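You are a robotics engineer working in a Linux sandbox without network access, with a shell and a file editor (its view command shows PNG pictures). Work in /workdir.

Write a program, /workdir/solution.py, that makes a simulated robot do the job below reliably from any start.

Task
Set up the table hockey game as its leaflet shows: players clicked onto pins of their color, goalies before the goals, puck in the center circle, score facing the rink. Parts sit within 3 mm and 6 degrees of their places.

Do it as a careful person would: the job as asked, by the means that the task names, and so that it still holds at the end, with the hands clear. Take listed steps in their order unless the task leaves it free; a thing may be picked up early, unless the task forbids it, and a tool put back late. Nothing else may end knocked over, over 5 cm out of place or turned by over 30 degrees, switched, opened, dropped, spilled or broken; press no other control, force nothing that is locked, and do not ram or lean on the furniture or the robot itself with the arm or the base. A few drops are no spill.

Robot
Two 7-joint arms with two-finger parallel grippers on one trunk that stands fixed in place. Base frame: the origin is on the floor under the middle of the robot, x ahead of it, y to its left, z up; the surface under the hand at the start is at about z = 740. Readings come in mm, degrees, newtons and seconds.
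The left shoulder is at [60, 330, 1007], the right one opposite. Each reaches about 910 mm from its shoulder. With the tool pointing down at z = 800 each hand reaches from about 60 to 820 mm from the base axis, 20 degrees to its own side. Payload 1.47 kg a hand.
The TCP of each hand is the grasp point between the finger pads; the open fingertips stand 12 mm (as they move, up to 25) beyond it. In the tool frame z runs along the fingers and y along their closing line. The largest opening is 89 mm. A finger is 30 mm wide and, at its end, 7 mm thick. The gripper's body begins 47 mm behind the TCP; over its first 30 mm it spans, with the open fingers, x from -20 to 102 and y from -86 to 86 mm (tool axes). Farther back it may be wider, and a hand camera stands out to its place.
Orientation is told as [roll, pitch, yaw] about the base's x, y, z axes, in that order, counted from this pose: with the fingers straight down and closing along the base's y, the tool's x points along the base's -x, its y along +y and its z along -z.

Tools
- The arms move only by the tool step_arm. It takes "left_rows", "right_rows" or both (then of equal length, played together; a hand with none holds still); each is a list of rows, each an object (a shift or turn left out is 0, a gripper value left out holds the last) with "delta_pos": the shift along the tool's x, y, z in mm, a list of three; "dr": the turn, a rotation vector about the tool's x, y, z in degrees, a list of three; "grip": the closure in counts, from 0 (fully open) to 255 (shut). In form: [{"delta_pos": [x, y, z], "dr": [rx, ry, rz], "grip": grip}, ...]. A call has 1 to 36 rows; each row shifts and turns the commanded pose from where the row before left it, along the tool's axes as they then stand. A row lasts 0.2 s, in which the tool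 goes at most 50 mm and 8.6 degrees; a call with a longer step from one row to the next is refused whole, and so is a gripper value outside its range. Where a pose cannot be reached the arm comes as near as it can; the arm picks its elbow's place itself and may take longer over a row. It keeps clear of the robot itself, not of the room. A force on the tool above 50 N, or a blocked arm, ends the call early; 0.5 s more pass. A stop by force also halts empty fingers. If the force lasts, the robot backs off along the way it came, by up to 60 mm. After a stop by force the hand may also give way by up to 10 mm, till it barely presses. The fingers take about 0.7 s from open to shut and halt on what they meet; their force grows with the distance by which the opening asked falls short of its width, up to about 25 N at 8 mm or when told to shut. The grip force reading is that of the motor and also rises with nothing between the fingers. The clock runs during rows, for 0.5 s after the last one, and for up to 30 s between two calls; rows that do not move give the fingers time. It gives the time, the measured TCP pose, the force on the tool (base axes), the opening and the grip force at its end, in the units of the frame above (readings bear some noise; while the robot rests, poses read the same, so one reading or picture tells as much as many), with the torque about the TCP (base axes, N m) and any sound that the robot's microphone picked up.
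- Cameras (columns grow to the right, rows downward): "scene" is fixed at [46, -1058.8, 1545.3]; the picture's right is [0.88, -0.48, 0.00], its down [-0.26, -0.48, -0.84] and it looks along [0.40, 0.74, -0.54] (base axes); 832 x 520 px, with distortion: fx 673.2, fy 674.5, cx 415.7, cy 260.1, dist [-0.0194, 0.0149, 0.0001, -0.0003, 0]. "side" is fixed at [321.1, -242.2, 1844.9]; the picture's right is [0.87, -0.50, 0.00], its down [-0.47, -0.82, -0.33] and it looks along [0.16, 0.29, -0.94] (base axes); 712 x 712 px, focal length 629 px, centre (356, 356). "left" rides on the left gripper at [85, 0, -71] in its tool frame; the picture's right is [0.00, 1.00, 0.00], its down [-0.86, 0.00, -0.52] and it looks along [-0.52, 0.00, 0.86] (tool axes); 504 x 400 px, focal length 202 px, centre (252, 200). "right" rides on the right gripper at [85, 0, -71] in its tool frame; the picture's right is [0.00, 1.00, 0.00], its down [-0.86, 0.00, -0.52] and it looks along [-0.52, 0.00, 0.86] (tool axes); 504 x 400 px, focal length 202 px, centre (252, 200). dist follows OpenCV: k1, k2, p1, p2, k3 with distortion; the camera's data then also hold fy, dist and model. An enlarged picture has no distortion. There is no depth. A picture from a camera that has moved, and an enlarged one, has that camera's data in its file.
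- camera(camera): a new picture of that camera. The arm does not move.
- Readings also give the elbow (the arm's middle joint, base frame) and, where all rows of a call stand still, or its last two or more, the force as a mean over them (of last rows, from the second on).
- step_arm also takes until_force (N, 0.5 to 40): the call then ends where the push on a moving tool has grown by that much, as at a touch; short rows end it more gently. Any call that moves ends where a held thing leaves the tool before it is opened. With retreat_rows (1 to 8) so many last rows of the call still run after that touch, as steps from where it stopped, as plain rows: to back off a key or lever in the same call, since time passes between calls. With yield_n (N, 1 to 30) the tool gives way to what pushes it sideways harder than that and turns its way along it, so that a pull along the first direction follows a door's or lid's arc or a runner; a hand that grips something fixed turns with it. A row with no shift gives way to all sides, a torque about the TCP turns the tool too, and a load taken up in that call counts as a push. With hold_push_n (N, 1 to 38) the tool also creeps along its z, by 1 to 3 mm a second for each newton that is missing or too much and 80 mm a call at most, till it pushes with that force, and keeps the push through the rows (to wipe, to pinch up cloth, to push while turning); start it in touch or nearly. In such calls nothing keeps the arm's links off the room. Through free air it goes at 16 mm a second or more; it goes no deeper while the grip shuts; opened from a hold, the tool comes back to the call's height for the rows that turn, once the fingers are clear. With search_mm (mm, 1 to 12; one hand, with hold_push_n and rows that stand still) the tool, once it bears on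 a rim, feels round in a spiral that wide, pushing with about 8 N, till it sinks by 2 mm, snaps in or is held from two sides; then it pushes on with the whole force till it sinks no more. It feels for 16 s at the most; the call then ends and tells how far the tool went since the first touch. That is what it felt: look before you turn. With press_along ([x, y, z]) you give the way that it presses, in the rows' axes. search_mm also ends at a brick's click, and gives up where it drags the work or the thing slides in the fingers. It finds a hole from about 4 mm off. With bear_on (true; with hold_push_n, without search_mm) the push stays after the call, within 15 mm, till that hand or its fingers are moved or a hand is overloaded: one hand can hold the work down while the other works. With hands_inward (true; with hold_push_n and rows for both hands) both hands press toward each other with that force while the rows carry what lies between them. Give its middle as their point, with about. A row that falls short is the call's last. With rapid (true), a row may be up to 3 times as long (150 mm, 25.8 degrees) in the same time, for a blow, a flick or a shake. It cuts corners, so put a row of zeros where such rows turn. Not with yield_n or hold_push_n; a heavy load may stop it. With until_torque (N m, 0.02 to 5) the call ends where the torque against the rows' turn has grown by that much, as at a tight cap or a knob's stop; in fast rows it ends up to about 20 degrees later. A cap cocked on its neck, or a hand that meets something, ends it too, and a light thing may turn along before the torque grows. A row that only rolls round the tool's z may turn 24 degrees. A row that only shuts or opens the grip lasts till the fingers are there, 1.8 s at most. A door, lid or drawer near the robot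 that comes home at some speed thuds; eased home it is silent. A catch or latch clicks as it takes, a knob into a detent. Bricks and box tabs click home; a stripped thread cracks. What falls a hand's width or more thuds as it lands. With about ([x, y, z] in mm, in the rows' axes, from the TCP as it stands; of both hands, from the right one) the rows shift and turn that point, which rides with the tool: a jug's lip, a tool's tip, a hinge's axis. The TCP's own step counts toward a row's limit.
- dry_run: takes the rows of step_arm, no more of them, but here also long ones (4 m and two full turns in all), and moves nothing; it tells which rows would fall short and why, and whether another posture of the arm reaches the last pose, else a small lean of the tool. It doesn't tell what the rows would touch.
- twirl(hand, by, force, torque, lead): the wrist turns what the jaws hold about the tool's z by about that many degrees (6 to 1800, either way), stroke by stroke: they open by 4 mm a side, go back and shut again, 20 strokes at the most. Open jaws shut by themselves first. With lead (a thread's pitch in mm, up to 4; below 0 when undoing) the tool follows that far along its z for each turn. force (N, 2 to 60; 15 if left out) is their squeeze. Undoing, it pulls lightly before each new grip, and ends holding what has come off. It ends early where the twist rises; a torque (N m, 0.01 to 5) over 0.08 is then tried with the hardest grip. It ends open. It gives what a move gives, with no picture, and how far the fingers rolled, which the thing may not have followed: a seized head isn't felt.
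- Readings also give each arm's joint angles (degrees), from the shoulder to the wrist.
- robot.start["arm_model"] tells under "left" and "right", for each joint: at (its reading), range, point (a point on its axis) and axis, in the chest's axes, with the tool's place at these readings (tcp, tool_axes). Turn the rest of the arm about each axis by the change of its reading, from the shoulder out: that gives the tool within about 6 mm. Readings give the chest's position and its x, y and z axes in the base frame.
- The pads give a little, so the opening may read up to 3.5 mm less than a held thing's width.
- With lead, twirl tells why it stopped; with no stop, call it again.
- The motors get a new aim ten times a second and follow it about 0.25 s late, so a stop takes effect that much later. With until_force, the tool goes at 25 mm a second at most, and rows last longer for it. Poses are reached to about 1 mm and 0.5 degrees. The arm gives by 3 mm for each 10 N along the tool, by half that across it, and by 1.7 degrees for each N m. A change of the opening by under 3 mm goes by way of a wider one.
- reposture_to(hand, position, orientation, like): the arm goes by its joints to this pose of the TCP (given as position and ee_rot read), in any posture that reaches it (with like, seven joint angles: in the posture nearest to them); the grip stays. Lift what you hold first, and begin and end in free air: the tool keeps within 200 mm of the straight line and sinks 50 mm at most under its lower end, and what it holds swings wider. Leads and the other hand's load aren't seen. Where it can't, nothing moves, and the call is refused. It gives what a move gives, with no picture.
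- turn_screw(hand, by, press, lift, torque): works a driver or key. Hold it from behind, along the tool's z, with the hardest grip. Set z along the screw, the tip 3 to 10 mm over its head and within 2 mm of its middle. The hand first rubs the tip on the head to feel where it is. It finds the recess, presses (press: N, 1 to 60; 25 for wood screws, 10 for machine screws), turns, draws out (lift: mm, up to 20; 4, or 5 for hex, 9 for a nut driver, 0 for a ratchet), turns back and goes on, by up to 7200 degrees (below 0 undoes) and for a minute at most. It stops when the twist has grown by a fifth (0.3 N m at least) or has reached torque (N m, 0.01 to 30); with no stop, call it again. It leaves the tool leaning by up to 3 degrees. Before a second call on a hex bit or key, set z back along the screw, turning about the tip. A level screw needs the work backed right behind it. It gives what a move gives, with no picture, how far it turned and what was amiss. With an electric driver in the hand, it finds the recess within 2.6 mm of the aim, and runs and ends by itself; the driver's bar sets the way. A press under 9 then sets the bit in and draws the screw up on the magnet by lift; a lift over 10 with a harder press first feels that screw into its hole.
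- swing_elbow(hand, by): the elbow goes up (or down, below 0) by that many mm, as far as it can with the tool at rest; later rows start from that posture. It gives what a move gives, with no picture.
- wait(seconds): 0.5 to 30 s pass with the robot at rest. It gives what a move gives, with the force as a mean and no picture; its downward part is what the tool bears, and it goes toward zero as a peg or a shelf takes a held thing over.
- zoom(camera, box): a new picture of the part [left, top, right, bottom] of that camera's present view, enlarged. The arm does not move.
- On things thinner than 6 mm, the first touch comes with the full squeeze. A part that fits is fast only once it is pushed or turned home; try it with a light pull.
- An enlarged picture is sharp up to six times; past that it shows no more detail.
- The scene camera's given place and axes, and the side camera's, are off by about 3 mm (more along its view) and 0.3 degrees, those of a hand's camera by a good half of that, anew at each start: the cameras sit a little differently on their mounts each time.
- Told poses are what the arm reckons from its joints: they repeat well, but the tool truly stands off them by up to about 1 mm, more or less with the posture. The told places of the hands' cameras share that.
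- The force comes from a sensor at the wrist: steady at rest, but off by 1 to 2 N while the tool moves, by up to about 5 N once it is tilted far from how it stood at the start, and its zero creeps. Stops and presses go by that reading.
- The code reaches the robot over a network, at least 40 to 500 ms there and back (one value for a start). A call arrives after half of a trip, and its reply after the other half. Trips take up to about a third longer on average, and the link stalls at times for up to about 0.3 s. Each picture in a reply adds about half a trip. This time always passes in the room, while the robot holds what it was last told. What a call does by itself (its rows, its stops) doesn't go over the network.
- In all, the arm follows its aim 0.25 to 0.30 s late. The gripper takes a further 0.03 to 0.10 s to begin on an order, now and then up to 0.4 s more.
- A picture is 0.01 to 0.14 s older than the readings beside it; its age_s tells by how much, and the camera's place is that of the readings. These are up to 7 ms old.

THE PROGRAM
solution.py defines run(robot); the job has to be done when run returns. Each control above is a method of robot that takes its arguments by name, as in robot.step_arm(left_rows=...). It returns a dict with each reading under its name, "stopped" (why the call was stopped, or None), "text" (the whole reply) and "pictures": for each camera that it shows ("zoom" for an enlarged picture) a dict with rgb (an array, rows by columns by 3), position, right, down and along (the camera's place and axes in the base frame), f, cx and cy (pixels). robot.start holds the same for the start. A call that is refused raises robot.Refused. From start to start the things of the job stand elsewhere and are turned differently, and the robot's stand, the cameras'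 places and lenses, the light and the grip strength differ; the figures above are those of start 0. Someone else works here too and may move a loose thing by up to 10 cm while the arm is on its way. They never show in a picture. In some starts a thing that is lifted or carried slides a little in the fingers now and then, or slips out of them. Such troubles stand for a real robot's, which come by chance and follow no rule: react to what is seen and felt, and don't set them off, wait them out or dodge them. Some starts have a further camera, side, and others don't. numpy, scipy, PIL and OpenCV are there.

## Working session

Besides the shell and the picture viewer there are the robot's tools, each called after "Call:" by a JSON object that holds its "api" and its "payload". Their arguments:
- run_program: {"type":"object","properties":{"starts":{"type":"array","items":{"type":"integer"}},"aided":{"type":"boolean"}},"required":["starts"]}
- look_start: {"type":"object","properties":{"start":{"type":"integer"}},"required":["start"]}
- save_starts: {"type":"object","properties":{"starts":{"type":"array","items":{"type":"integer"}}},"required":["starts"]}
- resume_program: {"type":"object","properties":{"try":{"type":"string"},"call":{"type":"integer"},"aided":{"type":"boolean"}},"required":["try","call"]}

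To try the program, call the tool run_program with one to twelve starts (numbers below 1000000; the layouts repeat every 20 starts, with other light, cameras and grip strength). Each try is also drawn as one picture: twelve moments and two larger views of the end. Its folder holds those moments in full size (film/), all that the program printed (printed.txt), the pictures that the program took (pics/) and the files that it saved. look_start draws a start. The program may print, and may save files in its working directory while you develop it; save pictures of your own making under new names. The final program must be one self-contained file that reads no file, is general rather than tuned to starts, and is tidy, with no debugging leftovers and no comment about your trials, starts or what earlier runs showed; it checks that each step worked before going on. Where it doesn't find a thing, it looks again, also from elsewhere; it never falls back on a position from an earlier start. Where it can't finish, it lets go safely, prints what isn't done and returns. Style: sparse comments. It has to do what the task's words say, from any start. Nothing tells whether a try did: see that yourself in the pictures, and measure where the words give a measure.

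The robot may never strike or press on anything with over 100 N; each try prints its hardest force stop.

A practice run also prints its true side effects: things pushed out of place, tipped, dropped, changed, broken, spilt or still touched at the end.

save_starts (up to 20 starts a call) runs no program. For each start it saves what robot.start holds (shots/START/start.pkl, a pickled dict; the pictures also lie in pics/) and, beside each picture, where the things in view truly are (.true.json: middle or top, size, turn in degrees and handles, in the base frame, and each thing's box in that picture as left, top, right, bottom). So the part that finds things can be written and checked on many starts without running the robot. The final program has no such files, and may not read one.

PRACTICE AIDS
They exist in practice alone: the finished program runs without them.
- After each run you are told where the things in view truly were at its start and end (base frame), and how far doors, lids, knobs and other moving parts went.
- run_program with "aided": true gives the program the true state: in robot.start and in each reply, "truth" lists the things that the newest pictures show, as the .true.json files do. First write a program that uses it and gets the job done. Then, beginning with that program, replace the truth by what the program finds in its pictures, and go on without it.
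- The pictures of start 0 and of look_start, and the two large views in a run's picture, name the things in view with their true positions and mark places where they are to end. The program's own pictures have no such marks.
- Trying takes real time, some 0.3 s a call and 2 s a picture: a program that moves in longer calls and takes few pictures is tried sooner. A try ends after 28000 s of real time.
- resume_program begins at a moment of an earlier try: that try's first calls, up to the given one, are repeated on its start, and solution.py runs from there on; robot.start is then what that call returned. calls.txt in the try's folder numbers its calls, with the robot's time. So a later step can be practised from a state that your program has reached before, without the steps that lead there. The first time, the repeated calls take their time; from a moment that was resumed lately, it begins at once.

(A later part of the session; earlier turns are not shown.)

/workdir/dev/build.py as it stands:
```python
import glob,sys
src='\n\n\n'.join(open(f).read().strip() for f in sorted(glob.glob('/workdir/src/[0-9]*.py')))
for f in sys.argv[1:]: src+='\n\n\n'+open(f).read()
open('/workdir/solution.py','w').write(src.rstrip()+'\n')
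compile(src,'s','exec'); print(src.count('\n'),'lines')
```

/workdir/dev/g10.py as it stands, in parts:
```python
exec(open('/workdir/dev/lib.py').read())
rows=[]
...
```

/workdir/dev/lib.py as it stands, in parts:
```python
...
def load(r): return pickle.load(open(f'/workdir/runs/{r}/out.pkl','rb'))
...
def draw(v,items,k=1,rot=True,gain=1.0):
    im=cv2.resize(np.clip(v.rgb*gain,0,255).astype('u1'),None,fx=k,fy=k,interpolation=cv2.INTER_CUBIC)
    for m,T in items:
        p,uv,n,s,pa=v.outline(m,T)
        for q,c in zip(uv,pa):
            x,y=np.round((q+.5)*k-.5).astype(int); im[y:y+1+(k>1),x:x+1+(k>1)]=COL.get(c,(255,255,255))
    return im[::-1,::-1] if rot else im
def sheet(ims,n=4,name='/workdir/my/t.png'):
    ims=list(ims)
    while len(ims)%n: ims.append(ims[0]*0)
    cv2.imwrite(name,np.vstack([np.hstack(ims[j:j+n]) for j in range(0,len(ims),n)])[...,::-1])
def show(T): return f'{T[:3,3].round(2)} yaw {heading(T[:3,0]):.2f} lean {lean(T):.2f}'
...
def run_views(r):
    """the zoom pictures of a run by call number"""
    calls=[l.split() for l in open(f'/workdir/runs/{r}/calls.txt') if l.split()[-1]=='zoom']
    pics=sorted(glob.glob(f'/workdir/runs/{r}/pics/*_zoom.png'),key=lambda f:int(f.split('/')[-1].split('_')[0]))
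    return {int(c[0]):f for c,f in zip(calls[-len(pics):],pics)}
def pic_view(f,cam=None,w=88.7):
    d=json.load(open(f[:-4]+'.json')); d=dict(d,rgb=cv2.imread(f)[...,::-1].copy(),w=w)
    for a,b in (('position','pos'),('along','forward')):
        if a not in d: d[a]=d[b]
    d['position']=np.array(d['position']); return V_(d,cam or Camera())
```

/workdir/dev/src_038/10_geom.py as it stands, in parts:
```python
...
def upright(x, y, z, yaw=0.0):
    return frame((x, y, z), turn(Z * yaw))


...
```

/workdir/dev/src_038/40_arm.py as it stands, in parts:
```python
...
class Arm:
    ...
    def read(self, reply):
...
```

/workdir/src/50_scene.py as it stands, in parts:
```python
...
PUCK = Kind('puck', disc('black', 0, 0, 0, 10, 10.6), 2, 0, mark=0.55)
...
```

```bash
cd /workdir; export OMP_NUM_THREADS=1 OPENBLAS_NUM_THREADS=1; sed -n 288,328p runs/038_start129/calls.txt | tr '\n' ';'; cat > dev/g11.py <<'E'
exec(open('/workdir/dev/lib.py').read())
P=run_views('038_start129'); ims=[]
for c in P:
    if 292<=c<=322 and json.load(open(P[c][:-3]+'json'))['position'][2]<1000:
        v=pic_view(P[c]); im=draw(v,[(PUCK.model,upright(351,281,740))],1,gain=1.3).copy(); cv2.putText(im,str(c),(4,16),0,.6,(255,255,0),2); ims.append(im); print(c,show(v.tool))
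sheet(ims[:6],3)
E
python3 dev/g11.py
```

```text
288 688.5 s step_arm;289 688.9 s zoom;290 697.3 s step_arm;291 700.0 s step_arm;292 700.3 s zoom;293 701.8 s step_arm;294 705.1 s step_arm;295 706.5 s step_arm;296 708.0 s step_arm;297 709.9 s step_arm;298 717.0 s step_arm;299 720.3 s reposture_to;300 726.8 s step_arm;301 728.3 s step_arm;302 728.6 s zoom;303 729.1 s zoom;304 731.5 s step_arm;305 731.8 s zoom;306 732.3 s zoom;307 738.9 s step_arm;308 739.2 s zoom;309 739.7 s zoom;310 749.0 s step_arm;311 749.3 s zoom;312 750.7 s step_arm;313 754.0 s step_arm;314 755.5 s step_arm;315 757.5 s step_arm;316 761.6 s step_arm;317 761.9 s zoom;318 763.3 s step_arm;319 766.4 s step_arm;320 767.6 s step_arm;321 769.5 s step_arm;322 769.8 s zoom;323 773.5 s step_arm;324 773.8 s zoom;325 775.3 s step_arm;326 778.6 s step_arm;327 780.1 s step_arm;328 782.1 s step_arm;292 [351.04 280.73 836.59] yaw -90.04 lean 180.00
311 [302.24 312.74 837.98] yaw -89.94 lean 179.64
317 [419.09  29.27 808.85] yaw -119.69 lean 180.00
322 [419.59  30.36 853.95] yaw -120.16 lean 177.71
```

View /workdir/my/t.png

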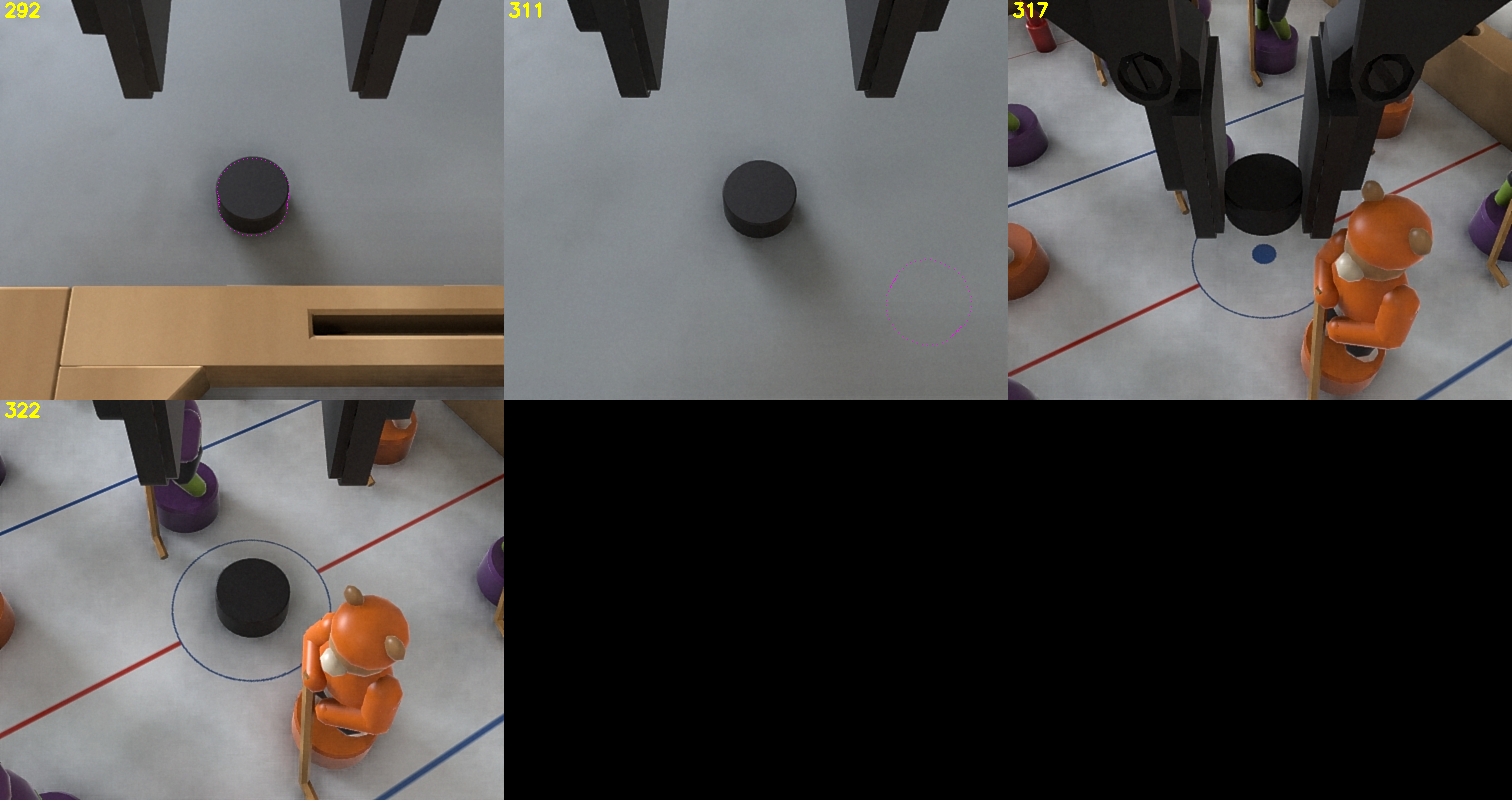

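```bash
cd /workdir; export OMP_NUM_THREADS=1 OPENBLAS_NUM_THREADS=1; python3 dev/build.py; diff dev/solution_038.py solution.py; awk 'length>120{print FNR": "length}' solution.py; python3 -c "import runpy; print('run' in runpy.run_path('solution.py'))"; cp solution.py dev/solution_039.py
```

```text
1659 lines
837a838,839
>             if kind is GOAL:  # its base hardly shows through the net, so a turn that hides the base would win
>                 evidence = agreement(kind.model, pose, views)[1]
True
```

Call:
{"api": "run_program", "payload": {"starts": [130,131,132,133,134,135,136,137,138,139], "aided": false}}

```text
start 130: the program ran to its end; ended at 937 s after 443 calls; force stops 0; side effects: none; picture: runs/039_start130/film.png
truly, at the start (base frame, mm): toy goal middle [593.0, 303.0, 759.0], turned -91.0 degrees; end screen middle [774.0, 194.0, 778.0], turned -87.0 degrees; scoreboard post middle [802.0, -390.0, 795.0], turned -92.0 degrees; toy goal middle [636.0, -384.0, 759.0], turned 175.0 degrees; end screen middle [724.0, 191.0, 778.0], turned -87.0 degrees; scoreboard post middle [804.0, -334.0, 795.0], turned -92.0 degrees; toy scoreboard middle [685.0, -433.0, 763.0], turned -90.0 degrees; toy puck middle [426.0, 321.0, 745.0], turned -78.0 degrees; purple toy goalie middle [440.0, -84.0, 772.0], turned -147.0 degrees; purple toy skater middle [434.0, 43.0, 772.0], turned -177.0 degrees; purple toy skater middle [565.0, 221.0, 772.0], turned 1.0 degrees; purple toy skater middle [618.0, 245.0, 772.0], turned -106.0 degrees; purple toy skater middle [460.0, 249.0, 772.0], turned 4.0 degrees; purple toy skater middle [549.0, 160.0, 772.0], turned 84.0 degrees; orange toy goalie middle [527.0, -530.0, 772.0], turned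 -100.0 degrees; orange toy skater middle [500.0, -462.0, 772.0], turned -47.0 degrees
truly, at the end (base frame, mm): toy goal middle [620.0, 48.0, 775.0], turned -90.0 degrees; end screen middle [620.0, 82.0, 799.0], turned 0.0 degrees; scoreboard post middle [736.0, -80.0, 810.0], turned -90.0 degrees; toy goal middle [620.0, -287.0, 775.0], turned 90.0 degrees; end screen middle [620.0, -321.0, 799.0], turned -180.0 degrees; scoreboard post middle [736.0, -160.0, 810.0], turned -119.0 degrees; toy scoreboard middle [736.0, -120.0, 867.0], turned -90.0 degrees; toy puck middle [620.0, -120.0, 761.0], turned -19.0 degrees; purple toy goalie middle [616.0, 4.0, 788.0], turned -90.0 degrees; purple toy skater middle [616.0, -79.0, 788.0], turned -90.0 degrees; purple toy skater middle [558.0, -30.0, 788.0], turned -91.0 degrees; purple toy skater middle [542.0, -156.0, 788.0], turned -90.0 degrees; purple toy skater middle [674.0, -30.0, 788.0], turned -90.0 degrees; purple toy skater middle [690.0, -156.0, 788.0], turned -90.0 degrees; orange toy goalie middle [616.0, -248.0, 788.0], turned -90.0 degrees; orange toy skater middle [558.0, -214.0, 788.0], turned -91.0 degrees
The game is set up.

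start 131: the program ran to its end; ended at 1025 s after 511 calls; force stops 0; side effects: none; picture: runs/039_start131/film.png
truly, at the start (base frame, mm): toy goal middle [548.0, 320.0, 759.0], turned -169.0 degrees; end screen middle [715.0, 275.0, 778.0], turned -118.0 degrees; scoreboard post middle [706.0, -463.0, 795.0], turned -81.0 degrees; toy goal middle [579.0, -369.0, 759.0], turned -82.0 degrees; end screen middle [671.0, 298.0, 778.0], turned -118.0 degrees; scoreboard post middle [697.0, -408.0, 795.0], turned -81.0 degrees; toy scoreboard middle [640.0, -405.0, 763.0], turned -90.0 degrees; toy puck middle [466.0, 330.0, 745.0], turned -77.0 degrees; purple toy goalie middle [399.0, 91.0, 772.0], turned 92.0 degrees; purple toy skater middle [483.0, 262.0, 772.0], turned 155.0 degrees; purple toy skater middle [369.0, 231.0, 772.0], turned -171.0 degrees; purple toy skater middle [459.0, 177.0, 772.0], turned -169.0 degrees; purple toy skater middle [406.0, -33.0, 772.0], turned -175.0 degrees; purple toy skater middle [388.0, 350.0, 772.0], turned -69.0 degrees; orange toy goalie middle [511.0, -405.0, 772.0], turned -174.0 degrees; orange toy skater middle [400.0, -131.0, 772.0], turned -71.0 degrees
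truly, at the end (base frame, mm): toy goal middle [570.0, 97.0, 775.0], turned -90.0 degrees; end screen middle [570.0, -272.0, 799.0], turned 0.0 degrees; scoreboard post middle [686.0, -110.0, 810.0], turned 96.0 degrees; toy goal middle [570.0, -237.0, 775.0], turned 90.0 degrees; end screen middle [569.0, 131.0, 799.0], turned 0.0 degrees; scoreboard post middle [686.0, -30.0, 810.0], turned 91.0 degrees; toy scoreboard middle [687.0, -70.0, 867.0], turned -90.0 degrees; toy puck middle [570.0, -71.0, 761.0], turned -48.0 degrees; purple toy goalie middle [566.0, 54.0, 788.0], turned -89.0 degrees; purple toy skater middle [566.0, -29.0, 788.0], turned -89.0 degrees; purple toy skater middle [492.0, -106.0, 788.0], turned -90.0 degrees; purple toy skater middle [624.0, 20.0, 788.0], turned -90.0 degrees; purple toy skater middle [640.0, -106.0, 788.0], turned -91.0 degrees; purple toy skater middle [508.0, 20.0, 788.0], turned -89.0 degrees; orange toy goalie middle [566.0, -198.0, 788.0], turned -91.0 degrees; orange toy skater middle [566.0, -115.0, 788.0], turned -89.0 degrees
The game is set up.

start 132: the program ran to its end; ended at 901 s after 446 calls; force stops 0; side effects: none; picture: runs/039_start132/film.png
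truly, at the start (base frame, mm): toy goal middle [391.0, 329.0, 759.0], turned 148.0 degrees; end screen middle [664.0, 331.0, 778.0], turned -107.0 degrees; scoreboard post middle [664.0, -406.0, 795.0], turned -82.0 degrees; toy goal middle [548.0, -392.0, 759.0], turned 179.0 degrees; end screen middle [616.0, 346.0, 778.0], turned -107.0 degrees; scoreboard post middle [656.0, -351.0, 795.0], turned -82.0 degrees; toy scoreboard middle [761.0, -337.0, 763.0], turned -64.0 degrees; toy puck middle [453.0, 356.0, 745.0], turned -172.0 degrees; purple toy goalie middle [333.0, -17.0, 772.0], turned -120.0 degrees; purple toy skater middle [360.0, 62.0, 772.0], turned -15.0 degrees; purple toy skater middle [496.0, 247.0, 772.0], turned 99.0 degrees; purple toy skater middle [509.0, 410.0, 772.0], turned 137.0 degrees; purple toy skater middle [338.0, 113.0, 772.0], turned 19.0 degrees; purple toy skater middle [337.0, 231.0, 772.0], turned 153.0 degrees; orange toy goalie middle [483.0, -458.0, 772.0], turned -73.0 degrees; orange toy skater middle [349.0, -89.0, 772.0], turned 121.0 degrees
truly, at the end (base frame, mm): toy goal middle [519.0, -188.0, 775.0], turned 90.0 degrees; end screen middle [520.0, 181.0, 799.0], turned 0.0 degrees; scoreboard post middle [636.0, 20.0, 810.0], turned 90.0 degrees; toy goal middle [520.0, 147.0, 775.0], turned -91.0 degrees; end screen middle [520.0, -222.0, 799.0], turned 0.0 degrees; scoreboard post middle [636.0, -60.0, 810.0], turned 90.0 degrees; toy scoreboard middle [636.0, -20.0, 867.0], turned -90.0 degrees; toy puck middle [520.0, -20.0, 761.0], turned -142.0 degrees; purple toy goalie middle [516.0, 104.0, 788.0], turned -90.0 degrees; purple toy skater middle [458.0, 70.0, 788.0], turned -90.0 degrees; purple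 toy skater middle [574.0, 70.0, 788.0], turned -90.0 degrees; purple toy skater middle [516.0, 21.0, 788.0], turned -90.0 degrees; purple toy skater middle [442.0, -56.0, 788.0], turned -90.0 degrees; purple toy skater middle [590.0, -56.0, 788.0], turned -91.0 degrees; orange toy goalie middle [516.0, -148.0, 788.0], turned -90.0 degrees; orange toy skater middle [458.0, -114.0, 788.0], turned -90.0 degrees
The game is set up.

start 133: the program ran to its end; ended at 1089 s after 590 calls; force stops 0; side effects: none; picture: runs/039_start133/film.png
truly, at the start (base frame, mm): toy goal middle [467.0, 85.0, 759.0], turned 79.0 degrees; end screen middle [603.0, 155.0, 778.0], turned -88.0 degrees; scoreboard post middle [620.0, -547.0, 795.0], turned -79.0 degrees; toy goal middle [476.0, -574.0, 759.0], turned 108.0 degrees; end screen middle [553.0, 154.0, 778.0], turned -88.0 degrees; scoreboard post middle [610.0, -492.0, 795.0], turned -79.0 degrees; toy scoreboard middle [737.0, -460.0, 763.0], turned 102.0 degrees; toy puck middle [326.0, 257.0, 745.0], turned 157.0 degrees; purple toy goalie middle [298.0, -116.0, 772.0], turned -6.0 degrees; purple toy skater middle [356.0, 95.0, 772.0], turned -108.0 degrees; purple toy skater middle [292.0, -32.0, 772.0], turned 43.0 degrees; purple toy skater middle [353.0, 185.0, 772.0], turned -43.0 degrees; purple toy skater middle [700.0, 151.0, 772.0], turned 21.0 degrees; purple toy skater middle [434.0, 148.0, 772.0], turned -36.0 degrees; orange toy goalie middle [521.0, -485.0, 772.0], turned -77.0 degrees; orange toy skater middle [260.0, -532.0, 772.0], turned -60.0 degrees
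truly, at the end (base frame, mm): toy goal middle [470.0, -3.0, 775.0], turned -90.0 degrees; end screen middle [470.0, 31.0, 799.0], turned 180.0 degrees; scoreboard post middle [586.0, -131.0, 810.0], turned 90.0 degrees; toy goal middle [469.0, -337.0, 775.0], turned 90.0 degrees; end screen middle [468.0, -372.0, 799.0], turned 0.0 degrees; scoreboard post middle [585.0, -211.0, 810.0], turned 90.0 degrees; toy scoreboard middle [585.0, -170.0, 867.0], turned -90.0 degrees; toy puck middle [470.0, -170.0, 761.0], turned 127.0 degrees; purple toy goalie middle [466.0, -46.0, 788.0], turned -90.0 degrees; purple toy skater middle [524.0, -81.0, 788.0], turned -90.0 degrees; purple toy skater middle [539.0, -207.0, 788.0], turned -90.0 degrees; purple toy skater middle [466.0, -129.0, 788.0], turned -90.0 degrees; purple toy skater middle [392.0, -206.0, 788.0], turned -90.0 degrees; purple toy skater middle [408.0, -80.0, 788.0], turned -90.0 degrees; orange toy goalie middle [465.0, -298.0, 788.0], turned -91.0 degrees; orange toy skater middle [465.0, -215.0, 788.0], turned -90.0 degrees
The game is set up.

start 134: the program ran to its end; ended at 892 s after 427 calls; force stops 0; side effects: none; picture: runs/039_start134/film.png
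truly, at the start (base frame, mm): toy goal middle [490.0, 195.0, 759.0], turned -125.0 degrees; end screen middle [644.0, 256.0, 778.0], turned -86.0 degrees; scoreboard post middle [683.0, -405.0, 795.0], turned -90.0 degrees; toy goal middle [458.0, -338.0, 759.0], turned 114.0 degrees; end screen middle [594.0, 253.0, 778.0], turned -86.0 degrees; scoreboard post middle [684.0, -349.0, 795.0], turned -90.0 degrees; toy scoreboard middle [632.0, -385.0, 763.0], turned -88.0 degrees; toy puck middle [301.0, 111.0, 745.0], turned -38.0 degrees; purple toy goalie middle [502.0, 280.0, 772.0], turned -5.0 degrees; purple toy skater middle [326.0, -19.0, 772.0], turned 167.0 degrees; purple toy skater middle [739.0, 296.0, 772.0], turned -31.0 degrees; purple toy skater middle [365.0, 178.0, 772.0], turned 59.0 degrees; purple toy skater middle [412.0, 258.0, 772.0], turned 126.0 degrees; purple toy skater middle [341.0, 328.0, 772.0], turned -106.0 degrees; orange toy goalie middle [351.0, -196.0, 772.0], turned 63.0 degrees; orange toy skater middle [456.0, -508.0, 772.0], turned 101.0 degrees
truly, at the end (base frame, mm): toy goal middle [519.0, 98.0, 775.0], turned -90.0 degrees; end screen middle [519.0, 132.0, 799.0], turned -180.0 degrees; scoreboard post middle [636.0, -30.0, 810.0], turned 90.0 degrees; toy goal middle [519.0, -237.0, 775.0], turned 90.0 degrees; end screen middle [519.0, -271.0, 799.0], turned 0.0 degrees; scoreboard post middle [635.0, -110.0, 810.0], turned 89.0 degrees; toy scoreboard middle [636.0, -70.0, 867.0], turned -90.0 degrees; toy puck middle [519.0, -71.0, 761.0], turned -127.0 degrees; purple toy goalie middle [515.0, 54.0, 788.0], turned -89.0 degrees; purple toy skater middle [573.0, 20.0, 788.0], turned -90.0 degrees; purple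 toy skater middle [457.0, 20.0, 788.0], turned -90.0 degrees; purple toy skater middle [589.0, -106.0, 788.0], turned -90.0 degrees; purple toy skater middle [515.0, -29.0, 788.0], turned -90.0 degrees; purple toy skater middle [441.0, -106.0, 788.0], turned -89.0 degrees; orange toy goalie middle [515.0, -198.0, 788.0], turned -90.0 degrees; orange toy skater middle [573.0, -164.0, 788.0], turned -90.0 degrees
The game is set up.

start 135: the program ran to its end; ended at 893 s after 459 calls; force stops 0; side effects: none; picture: runs/039_start135/film.png
truly, at the start (base frame, mm): toy goal middle [722.0, 221.0, 759.0], turned 73.0 degrees; end screen middle [621.0, 213.0, 778.0], turned -93.0 degrees; scoreboard post middle [610.0, -489.0, 795.0], turned -94.0 degrees; toy goal middle [533.0, -545.0, 759.0], turned -169.0 degrees; end screen middle [571.0, 215.0, 778.0], turned -93.0 degrees; scoreboard post middle [615.0, -433.0, 795.0], turned -94.0 degrees; toy scoreboard middle [722.0, -478.0, 763.0], turned -131.0 degrees; toy puck middle [773.0, 124.0, 745.0], turned -94.0 degrees; purple toy goalie middle [297.0, 301.0, 772.0], turned 11.0 degrees; purple toy skater middle [449.0, 243.0, 772.0], turned -31.0 degrees; purple toy skater middle [283.0, -42.0, 772.0], turned -142.0 degrees; purple toy skater middle [682.0, 93.0, 772.0], turned 161.0 degrees; purple toy skater middle [322.0, 197.0, 772.0], turned 157.0 degrees; purple toy skater middle [466.0, 154.0, 772.0], turned -127.0 degrees; orange toy goalie middle [317.0, -505.0, 772.0], turned 81.0 degrees; orange toy skater middle [336.0, -407.0, 772.0], turned 146.0 degrees
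truly, at the end (base frame, mm): toy goal middle [470.0, 47.0, 775.0], turned -90.0 degrees; end screen middle [469.0, 82.0, 799.0], turned 180.0 degrees; scoreboard post middle [586.0, -80.0, 810.0], turned 90.0 degrees; toy goal middle [469.0, -287.0, 775.0], turned 90.0 degrees; end screen middle [468.0, -322.0, 799.0], turned 0.0 degrees; scoreboard post middle [585.0, -160.0, 810.0], turned 90.0 degrees; toy scoreboard middle [586.0, -120.0, 867.0], turned -90.0 degrees; toy puck middle [470.0, -121.0, 761.0], turned 176.0 degrees; purple toy goalie middle [466.0, 4.0, 788.0], turned -90.0 degrees; purple toy skater middle [465.0, -79.0, 788.0], turned -90.0 degrees; purple toy skater middle [408.0, -30.0, 788.0], turned -90.0 degrees; purple toy skater middle [524.0, -31.0, 788.0], turned -89.0 degrees; purple toy skater middle [391.0, -156.0, 788.0], turned -90.0 degrees; purple toy skater middle [539.0, -157.0, 788.0], turned -89.0 degrees; orange toy goalie middle [465.0, -248.0, 788.0], turned -90.0 degrees; orange toy skater middle [391.0, -88.0, 788.0], turned -89.0 degrees
Looking again: the goal is not where it was.
The game is set up.

start 136: the program ran to its end; ended at 945 s after 471 calls; force stops 0; side effects: none; picture: runs/039_start136/film.png
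truly, at the start (base frame, mm): toy goal middle [434.0, 270.0, 759.0], turned 166.0 degrees; end screen middle [565.0, 197.0, 778.0], turned -100.0 degrees; scoreboard post middle [673.0, -413.0, 795.0], turned -63.0 degrees; toy goal middle [477.0, -403.0, 759.0], turned -41.0 degrees; end screen middle [516.0, 205.0, 778.0], turned -100.0 degrees; scoreboard post middle [648.0, -363.0, 795.0], turned -63.0 degrees; toy scoreboard middle [558.0, -443.0, 763.0], turned -103.0 degrees; toy puck middle [253.0, 122.0, 745.0], turned 105.0 degrees; purple toy goalie middle [294.0, 56.0, 772.0], turned -25.0 degrees; purple toy skater middle [296.0, -32.0, 772.0], turned -130.0 degrees; purple toy skater middle [286.0, 233.0, 772.0], turned -28.0 degrees; purple toy skater middle [421.0, 174.0, 772.0], turned 164.0 degrees; purple toy skater middle [344.0, 132.0, 772.0], turned -125.0 degrees; purple toy skater middle [573.0, 314.0, 772.0], turned -31.0 degrees; orange toy goalie middle [619.0, -548.0, 772.0], turned -75.0 degrees; orange toy skater middle [267.0, -159.0, 772.0], turned 174.0 degrees
truly, at the end (base frame, mm): toy goal middle [469.0, 47.0, 775.0], turned -90.0 degrees; end screen middle [469.0, 82.0, 799.0], turned -180.0 degrees; scoreboard post middle [585.0, -80.0, 810.0], turned 90.0 degrees; toy goal middle [470.0, -287.0, 775.0], turned 90.0 degrees; end screen middle [470.0, -322.0, 799.0], turned 180.0 degrees; scoreboard post middle [586.0, -160.0, 810.0], turned 90.0 degrees; toy scoreboard middle [586.0, -120.0, 867.0], turned -90.0 degrees; toy puck middle [469.0, -121.0, 761.0], turned 14.0 degrees; purple toy goalie middle [465.0, 4.0, 788.0], turned -89.0 degrees; purple toy skater middle [392.0, -157.0, 788.0], turned -90.0 degrees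; purple toy skater middle [465.0, -79.0, 788.0], turned -89.0 degrees; purple toy skater middle [540.0, -156.0, 788.0], turned -89.0 degrees; purple toy skater middle [523.0, -30.0, 788.0], turned -90.0 degrees; purple toy skater middle [407.0, -31.0, 788.0], turned -90.0 degrees; orange toy goalie middle [466.0, -248.0, 788.0], turned -90.0 degrees; orange toy skater middle [466.0, -165.0, 788.0], turned -91.0 degrees
Looking again: the goal is not where it was.
The game is set up.

start 137: the program ran to its end; ended at 945 s after 461 calls; force stops 0; side effects: none; picture: runs/039_start137/film.png
truly, at the start (base frame, mm): toy goal middle [328.0, 375.0, 759.0], turned -75.0 degrees; end screen middle [631.0, 300.0, 778.0], turned -90.0 degrees; scoreboard post middle [593.0, -369.0, 795.0], turned -91.0 degrees; toy goal middle [720.0, -300.0, 759.0], turned 14.0 degrees; end screen middle [581.0, 300.0, 778.0], turned -90.0 degrees; scoreboard post middle [595.0, -313.0, 795.0], turned -91.0 degrees; toy scoreboard middle [500.0, -409.0, 763.0], turned 80.0 degrees; toy puck middle [719.0, 297.0, 745.0], turned 48.0 degrees; purple toy goalie middle [286.0, 161.0, 772.0], turned -158.0 degrees; purple toy skater middle [328.0, 247.0, 772.0], turned -127.0 degrees; purple toy skater middle [517.0, 309.0, 772.0], turned 42.0 degrees; purple toy skater middle [428.0, 372.0, 772.0], turned 128.0 degrees; purple toy skater middle [435.0, 295.0, 772.0], turned 164.0 degrees; purple toy skater middle [390.0, 242.0, 772.0], turned -33.0 degrees; orange toy goalie middle [743.0, -372.0, 772.0], turned -98.0 degrees; orange toy skater middle [308.0, -218.0, 772.0], turned -53.0 degrees
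truly, at the end (base frame, mm): toy goal middle [470.0, -188.0, 775.0], turned 90.0 degrees; end screen middle [468.0, 181.0, 799.0], turned 0.0 degrees; scoreboard post middle [585.0, 20.0, 810.0], turned 90.0 degrees; toy goal middle [469.0, 147.0, 775.0], turned -89.0 degrees; end screen middle [470.0, -222.0, 799.0], turned -180.0 degrees; scoreboard post middle [586.0, -60.0, 810.0], turned 91.0 degrees; toy scoreboard middle [586.0, -20.0, 867.0], turned -90.0 degrees; toy puck middle [470.0, -21.0, 761.0], turned 78.0 degrees; purple toy goalie middle [465.0, 104.0, 788.0], turned -90.0 degrees; purple toy skater middle [540.0, -56.0, 788.0], turned -90.0 degrees; purple toy skater middle [465.0, 21.0, 788.0], turned -89.0 degrees; purple toy skater middle [392.0, -57.0, 788.0], turned -90.0 degrees; purple toy skater middle [407.0, 69.0, 788.0], turned -90.0 degrees; purple toy skater middle [523.0, 70.0, 788.0], turned -90.0 degrees; orange toy goalie middle [466.0, -148.0, 788.0], turned -90.0 degrees; orange toy skater middle [524.0, -114.0, 788.0], turned -89.0 degrees
The game is set up.

start 138: the program ran to its end; ended at 1121 s after 513 calls; force stops 0; side effects: none; picture: runs/039_start138/film.png
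truly, at the start (base frame, mm): toy goal middle [286.0, 0.0, 759.0], turned 48.0 degrees; end screen middle [667.0, 258.0, 778.0], turned -101.0 degrees; scoreboard post middle [573.0, -423.0, 795.0], turned -86.0 degrees; toy goal middle [637.0, -182.0, 759.0], turned -173.0 degrees; end screen middle [618.0, 268.0, 778.0], turned -101.0 degrees; scoreboard post middle [569.0, -367.0, 795.0], turned -86.0 degrees; toy scoreboard middle [315.0, -462.0, 763.0], turned -174.0 degrees; toy puck middle [439.0, 177.0, 745.0], turned -113.0 degrees; purple toy goalie middle [338.0, 300.0, 772.0], turned 24.0 degrees; purple toy skater middle [337.0, 236.0, 772.0], turned -171.0 degrees; purple toy skater middle [534.0, 389.0, 772.0], turned -105.0 degrees; purple toy skater middle [275.0, 318.0, 772.0], turned -137.0 degrees; purple toy skater middle [283.0, 381.0, 772.0], turned 130.0 degrees; purple toy skater middle [436.0, 333.0, 772.0], turned 108.0 degrees; orange toy goalie middle [668.0, -451.0, 772.0], turned -174.0 degrees; orange toy skater middle [648.0, -352.0, 772.0], turned 100.0 degrees
truly, at the end (base frame, mm): toy goal middle [470.0, 97.0, 775.0], turned -90.0 degrees; end screen middle [469.0, 131.0, 799.0], turned -180.0 degrees; scoreboard post middle [586.0, -30.0, 810.0], turned 90.0 degrees; toy goal middle [470.0, -237.0, 775.0], turned 90.0 degrees; end screen middle [469.0, -272.0, 799.0], turned 0.0 degrees; scoreboard post middle [586.0, -110.0, 810.0], turned 90.0 degrees; toy scoreboard middle [586.0, -70.0, 867.0], turned -90.0 degrees; toy puck middle [470.0, -71.0, 761.0], turned -143.0 degrees; purple toy goalie middle [466.0, 53.0, 788.0], turned -89.0 degrees; purple toy skater middle [392.0, -106.0, 788.0], turned -90.0 degrees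; purple toy skater middle [408.0, 20.0, 788.0], turned -90.0 degrees; purple toy skater middle [540.0, -107.0, 788.0], turned -90.0 degrees; purple toy skater middle [466.0, -30.0, 788.0], turned -90.0 degrees; purple toy skater middle [524.0, 19.0, 788.0], turned -89.0 degrees; orange toy goalie middle [466.0, -199.0, 788.0], turned -90.0 degrees; orange toy skater middle [408.0, -164.0, 788.0], turned -90.0 degrees
The game is set up.

start 139: the program ran to its end; ended at 851 s after 428 calls; force stops 0; side effects: none; picture: runs/039_start139/film.png
truly, at the start (base frame, mm): toy goal middle [730.0, 155.0, 759.0], turned -16.0 degrees; end screen middle [603.0, 158.0, 778.0], turned -69.0 degrees; scoreboard post middle [654.0, -521.0, 795.0], turned -103.0 degrees; toy goal middle [483.0, -578.0, 759.0], turned -48.0 degrees; end screen middle [556.0, 140.0, 778.0], turned -69.0 degrees; scoreboard post middle [667.0, -467.0, 795.0], turned -103.0 degrees; toy scoreboard middle [576.0, -520.0, 763.0], turned -78.0 degrees; toy puck middle [486.0, 82.0, 745.0], turned 107.0 degrees; purple toy goalie middle [301.0, -116.0, 772.0], turned 175.0 degrees; purple toy skater middle [282.0, 164.0, 772.0], turned 156.0 degrees; purple toy skater middle [360.0, 232.0, 772.0], turned -148.0 degrees; purple toy skater middle [302.0, 35.0, 772.0], turned 93.0 degrees; purple toy skater middle [390.0, 142.0, 772.0], turned 6.0 degrees; purple toy skater middle [419.0, 84.0, 772.0], turned -135.0 degrees; orange toy goalie middle [516.0, -438.0, 772.0], turned -93.0 degrees; orange toy skater middle [422.0, -491.0, 772.0], turned -103.0 degrees
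truly, at the end (base frame, mm): toy goal middle [468.0, -4.0, 775.0], turned -90.0 degrees; end screen middle [468.0, 31.0, 799.0], turned 180.0 degrees; scoreboard post middle [585.0, -131.0, 810.0], turned 90.0 degrees; toy goal middle [468.0, -338.0, 775.0], turned 90.0 degrees; end screen middle [469.0, -372.0, 799.0], turned 0.0 degrees; scoreboard post middle [585.0, -210.0, 810.0], turned 90.0 degrees; toy scoreboard middle [585.0, -171.0, 867.0], turned -90.0 degrees; toy puck middle [469.0, -170.0, 761.0], turned 77.0 degrees; purple toy goalie middle [465.0, -47.0, 788.0], turned -89.0 degrees; purple toy skater middle [391.0, -207.0, 788.0], turned -90.0 degrees; purple toy skater middle [465.0, -130.0, 788.0], turned -89.0 degrees; purple toy skater middle [539.0, -207.0, 788.0], turned -90.0 degrees; purple toy skater middle [407.0, -81.0, 788.0], turned -90.0 degrees; purple toy skater middle [523.0, -81.0, 788.0], turned -90.0 degrees; orange toy goalie middle [465.0, -299.0, 788.0], turned -90.0 degrees; orange toy skater middle [539.0, -139.0, 788.0], turned -90.0 degrees
The game is set up.
```

```bash
cd /workdir; export OMP_NUM_THREADS=1 OPENBLAS_NUM_THREADS=1; python3 dev/endcheck3.py 039_start130:620:-120 039_start131:570:-70 039_start132:520:-20 039_start133:470:-170 039_start134:519:-70 039_start135:470:-120 039_start136:470:-120 039_start137:470:-20 039_start138:470:-70 039_start139:469:-171; cmp solution.py runs/039_start139/solution.py && echo "solution.py is the tested file"; grep -nE "#" solution.py | grep -v -- "-----" | cut -c1-170
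```

```text
130 orange xy [0.2 0.3 0.5 0.4 0.3 0.8] z [ 0.7  0.3  0.5 -0.1  0.6  0.1] yaw [-0. -1. -1.  1. -1. -1.] | purple max 1.1 1.5 1.0
131 orange xy [0.3 0.3 1.  0.3 0.4 0.8] z [-0.4  0.2  1.5  1.3  2.1  2.6] yaw [ 1. -1. -0.  0. -0. -0.] | purple max 2.3 3.5 2.0
132 orange xy [0.3 0.4 0.7 0.3 0.3 0.4] z [1.4 2.2 2.9 2.9 1.4 3.6] yaw [ 0. -0.  1. -0. -1.  0.] | purple max 2.2 4.1 2.0
133 orange xy [0.4 0.4 0.6 0.7 0.3 0.5] z [-0.   0.8  1.1  0.5  0.4  1.9] yaw [-0. -1.  3.  0. -1.  0.] | purple max 0.6 2.5 1.0
134 orange xy [0.1 0.2 0.8 0.3 0.3 0.3] z [0.1 0.7 2.8 2.  0.4 3.4] yaw [ 0. -1.  1. -1. -1.  1.] | purple max 1.8 3.8 1.0
135 orange xy [0.2 0.3 0.7 0.2 0.5 0.2] z [0.2 1.4 2.9 1.9 0.4 3.9] yaw [ 1. -1.  2. -1. -1.  1.] | purple max 1.8 3.6 1.0
136 orange xy [0.1 0.3 0.6 0.3 0.3 0.4] z [0.4 0.6 3.8 2.3 0.9 4.3] yaw [ 0.  0.  0. -2. -2.  1.] | purple max 2.3 4.7 2.0
137 orange xy [0.4 0.5 0.2 0.5 0.5 1.2] z [0.8 1.3 1.6 0.4 0.5 0.1] yaw [ 0.  2.  1.  1. -1. -1.] | purple max 1.1 1.9 1.0
138 orange xy [0.2 0.2 0.5 0.1 0.3 0.3] z [1.  1.6 3.5 2.8 0.6 4. ] yaw [ 0. -0.  1. -0. -1. -0.] | purple max 1.9 4.3 1.0
139 orange xy [0.1 0.1 0.5 0.2 0.3 0.1] z [0.7 1.6 2.8 1.8 0.8 2.9] yaw [-1. -1.  1. -0. -0. -0.] | purple max 1.0 3.1 1.0
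solution.py is the tested file
213:PINS = [(126, 0), (92, 58), (92, -58), (43, 0), (-34, 74), (-34, -74)]  # orange; purple is mirrored
300:# hue, its tolerance, and the saturation range, in the plane of log(R/G) and log(B/G)
304:GREYS = {'white': 2.6, 'steel': 2.6, 'black': -2.6, 'slate': -5.2}  # the contrast of a doubled brightness
305:REVERSED = {'steel': 1, 'slate': 0.5}  # how much an edge counts that steps the other way
401:        # the picture is not square to off-axis rays, so the normal is taken from the projected tangent
582:        self.load = self.held = None  # the part in the hand, and its pose in the tool's frame
775:DOUBT = {LEAFLET: 7, GLASS: 5}  # extra room kept from things that are only roughly known
776:FRONT = 195  # where the robot's own stand ends
777:HIGH = TABLE + 310  # at this height the hand clears everything
838:            if kind is GOAL:  # its base hardly shows through the net, so a turn that hides the base would win
924:                # nothing is seen behind the leaflet's stand, so that counts as a wall
987:        cloud = cloud[abs(cloud[:, 0]) < 13.6]  # the pads bear on the elbows
1105:            cost += 8 * ramp(-arm.posture(tool)[0][5], -24, -12)  # a nearly straight wrist may flip
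1230:# x and y from the rink's centre and the tool's yaw, for the left hand; the right one's are mirrored
1234:EMPTY = 2.5  # shut fingers that are closer than this hold nothing
1235:ELBOWS = 23.8  # the opening at which both elbows of a figure lie flat on the pads, and so set it square
1236:SAG = 20  # room kept under a carried part, which may slide down in the fingers
1239:SKIRT = Model(disc('none', 0, 0, 0, 3, 15), 50)  # keeps a figure's base from being taken for the mark under it
1241:# For parts that go into a hole: a spot on its rim, the forces for touching that and for going in, and the offsets
1242:# to try after each look. A post tips in the fingers when it misses, so each of its tries gets a new look.
1248:# how far a part may lie off its pose in the fingers: across, along the closing line, down, and the turns about these
1416:        turns = (0,) if thing.kind.standing is BOARD else None  # the score does not show from above
```

View /workdir/my/end.png

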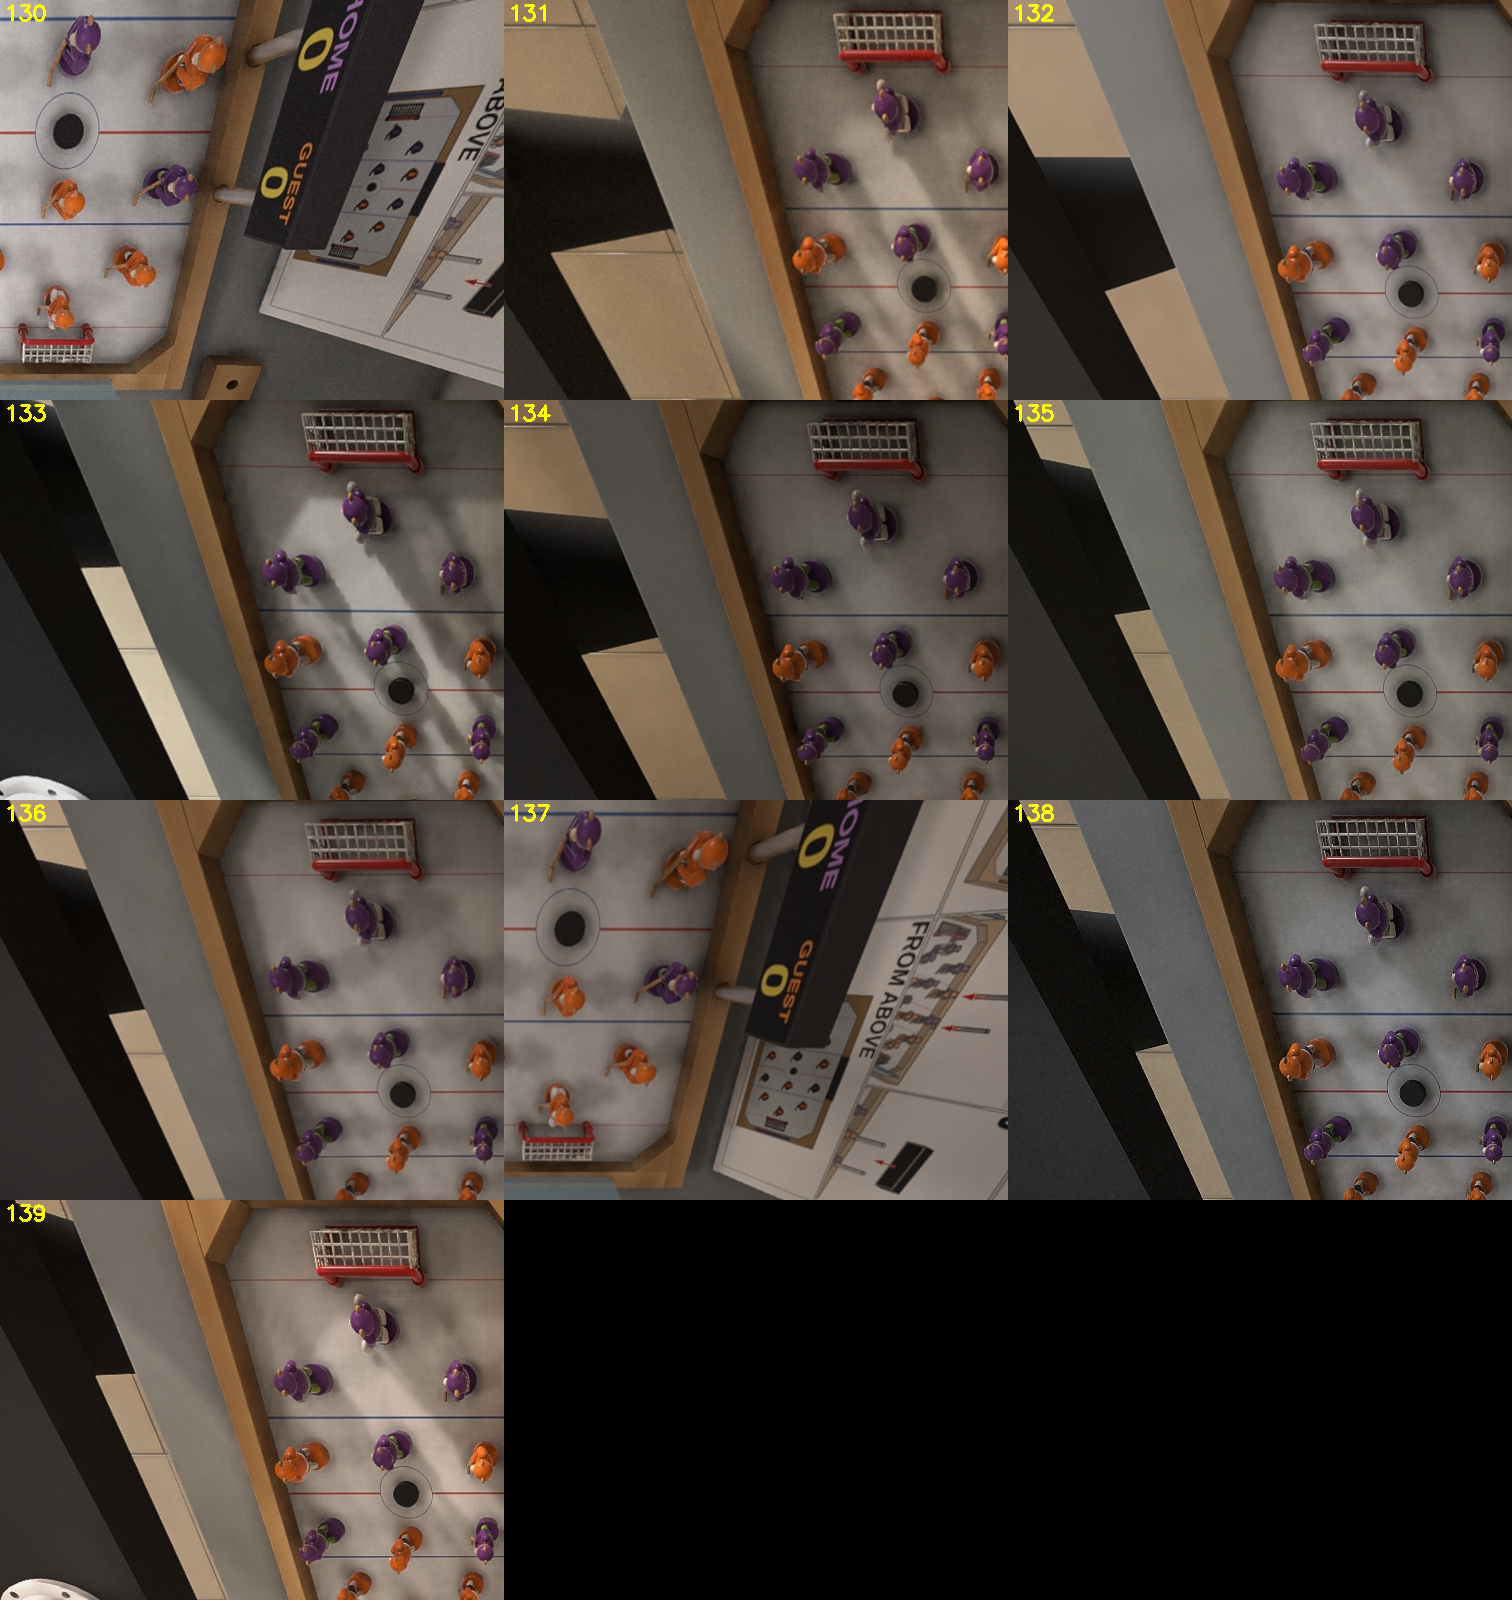

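View /workdir/runs/039_start135/film.png

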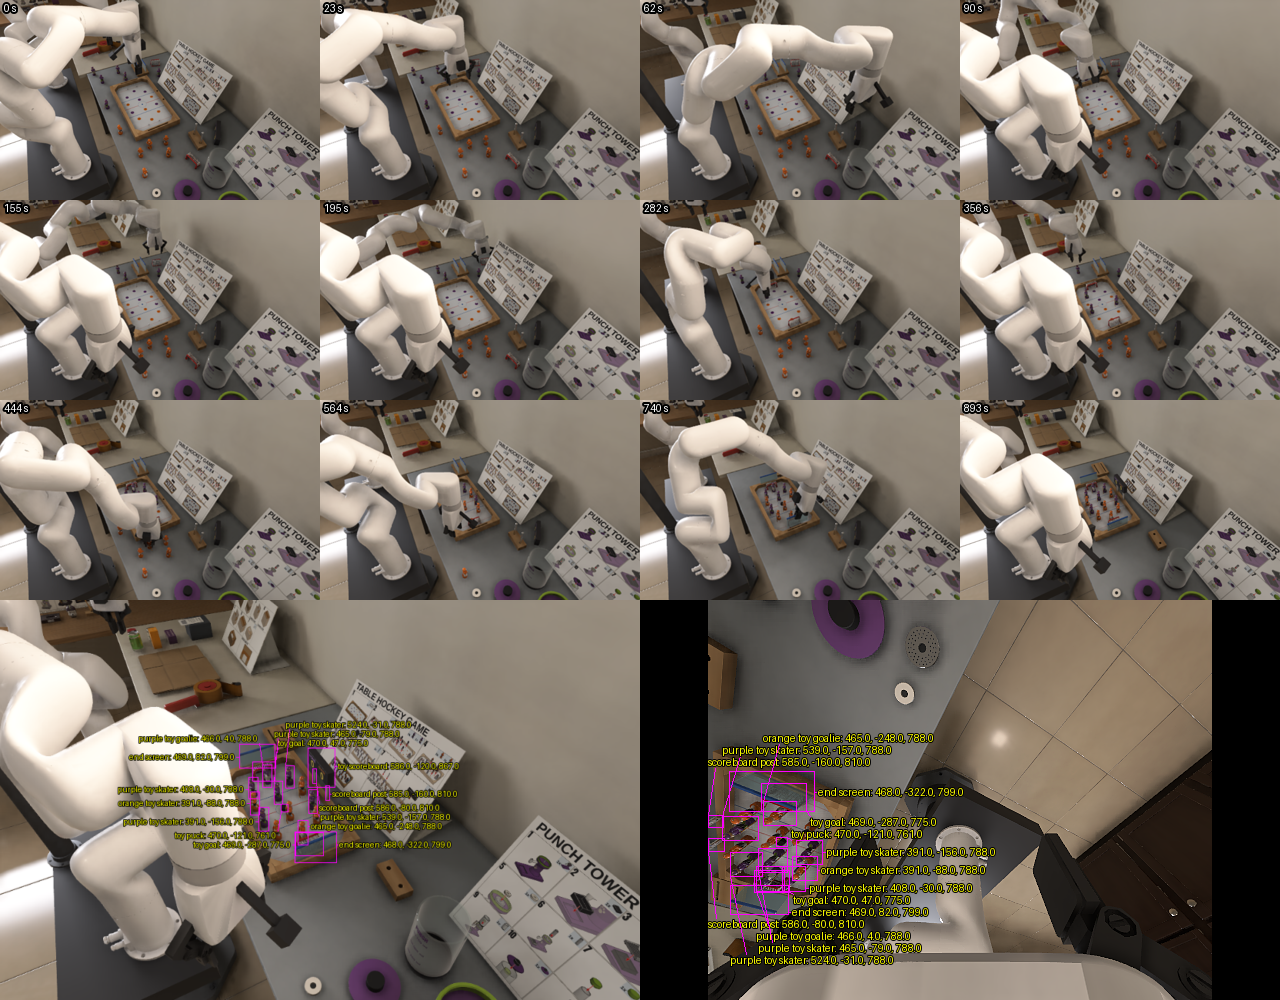

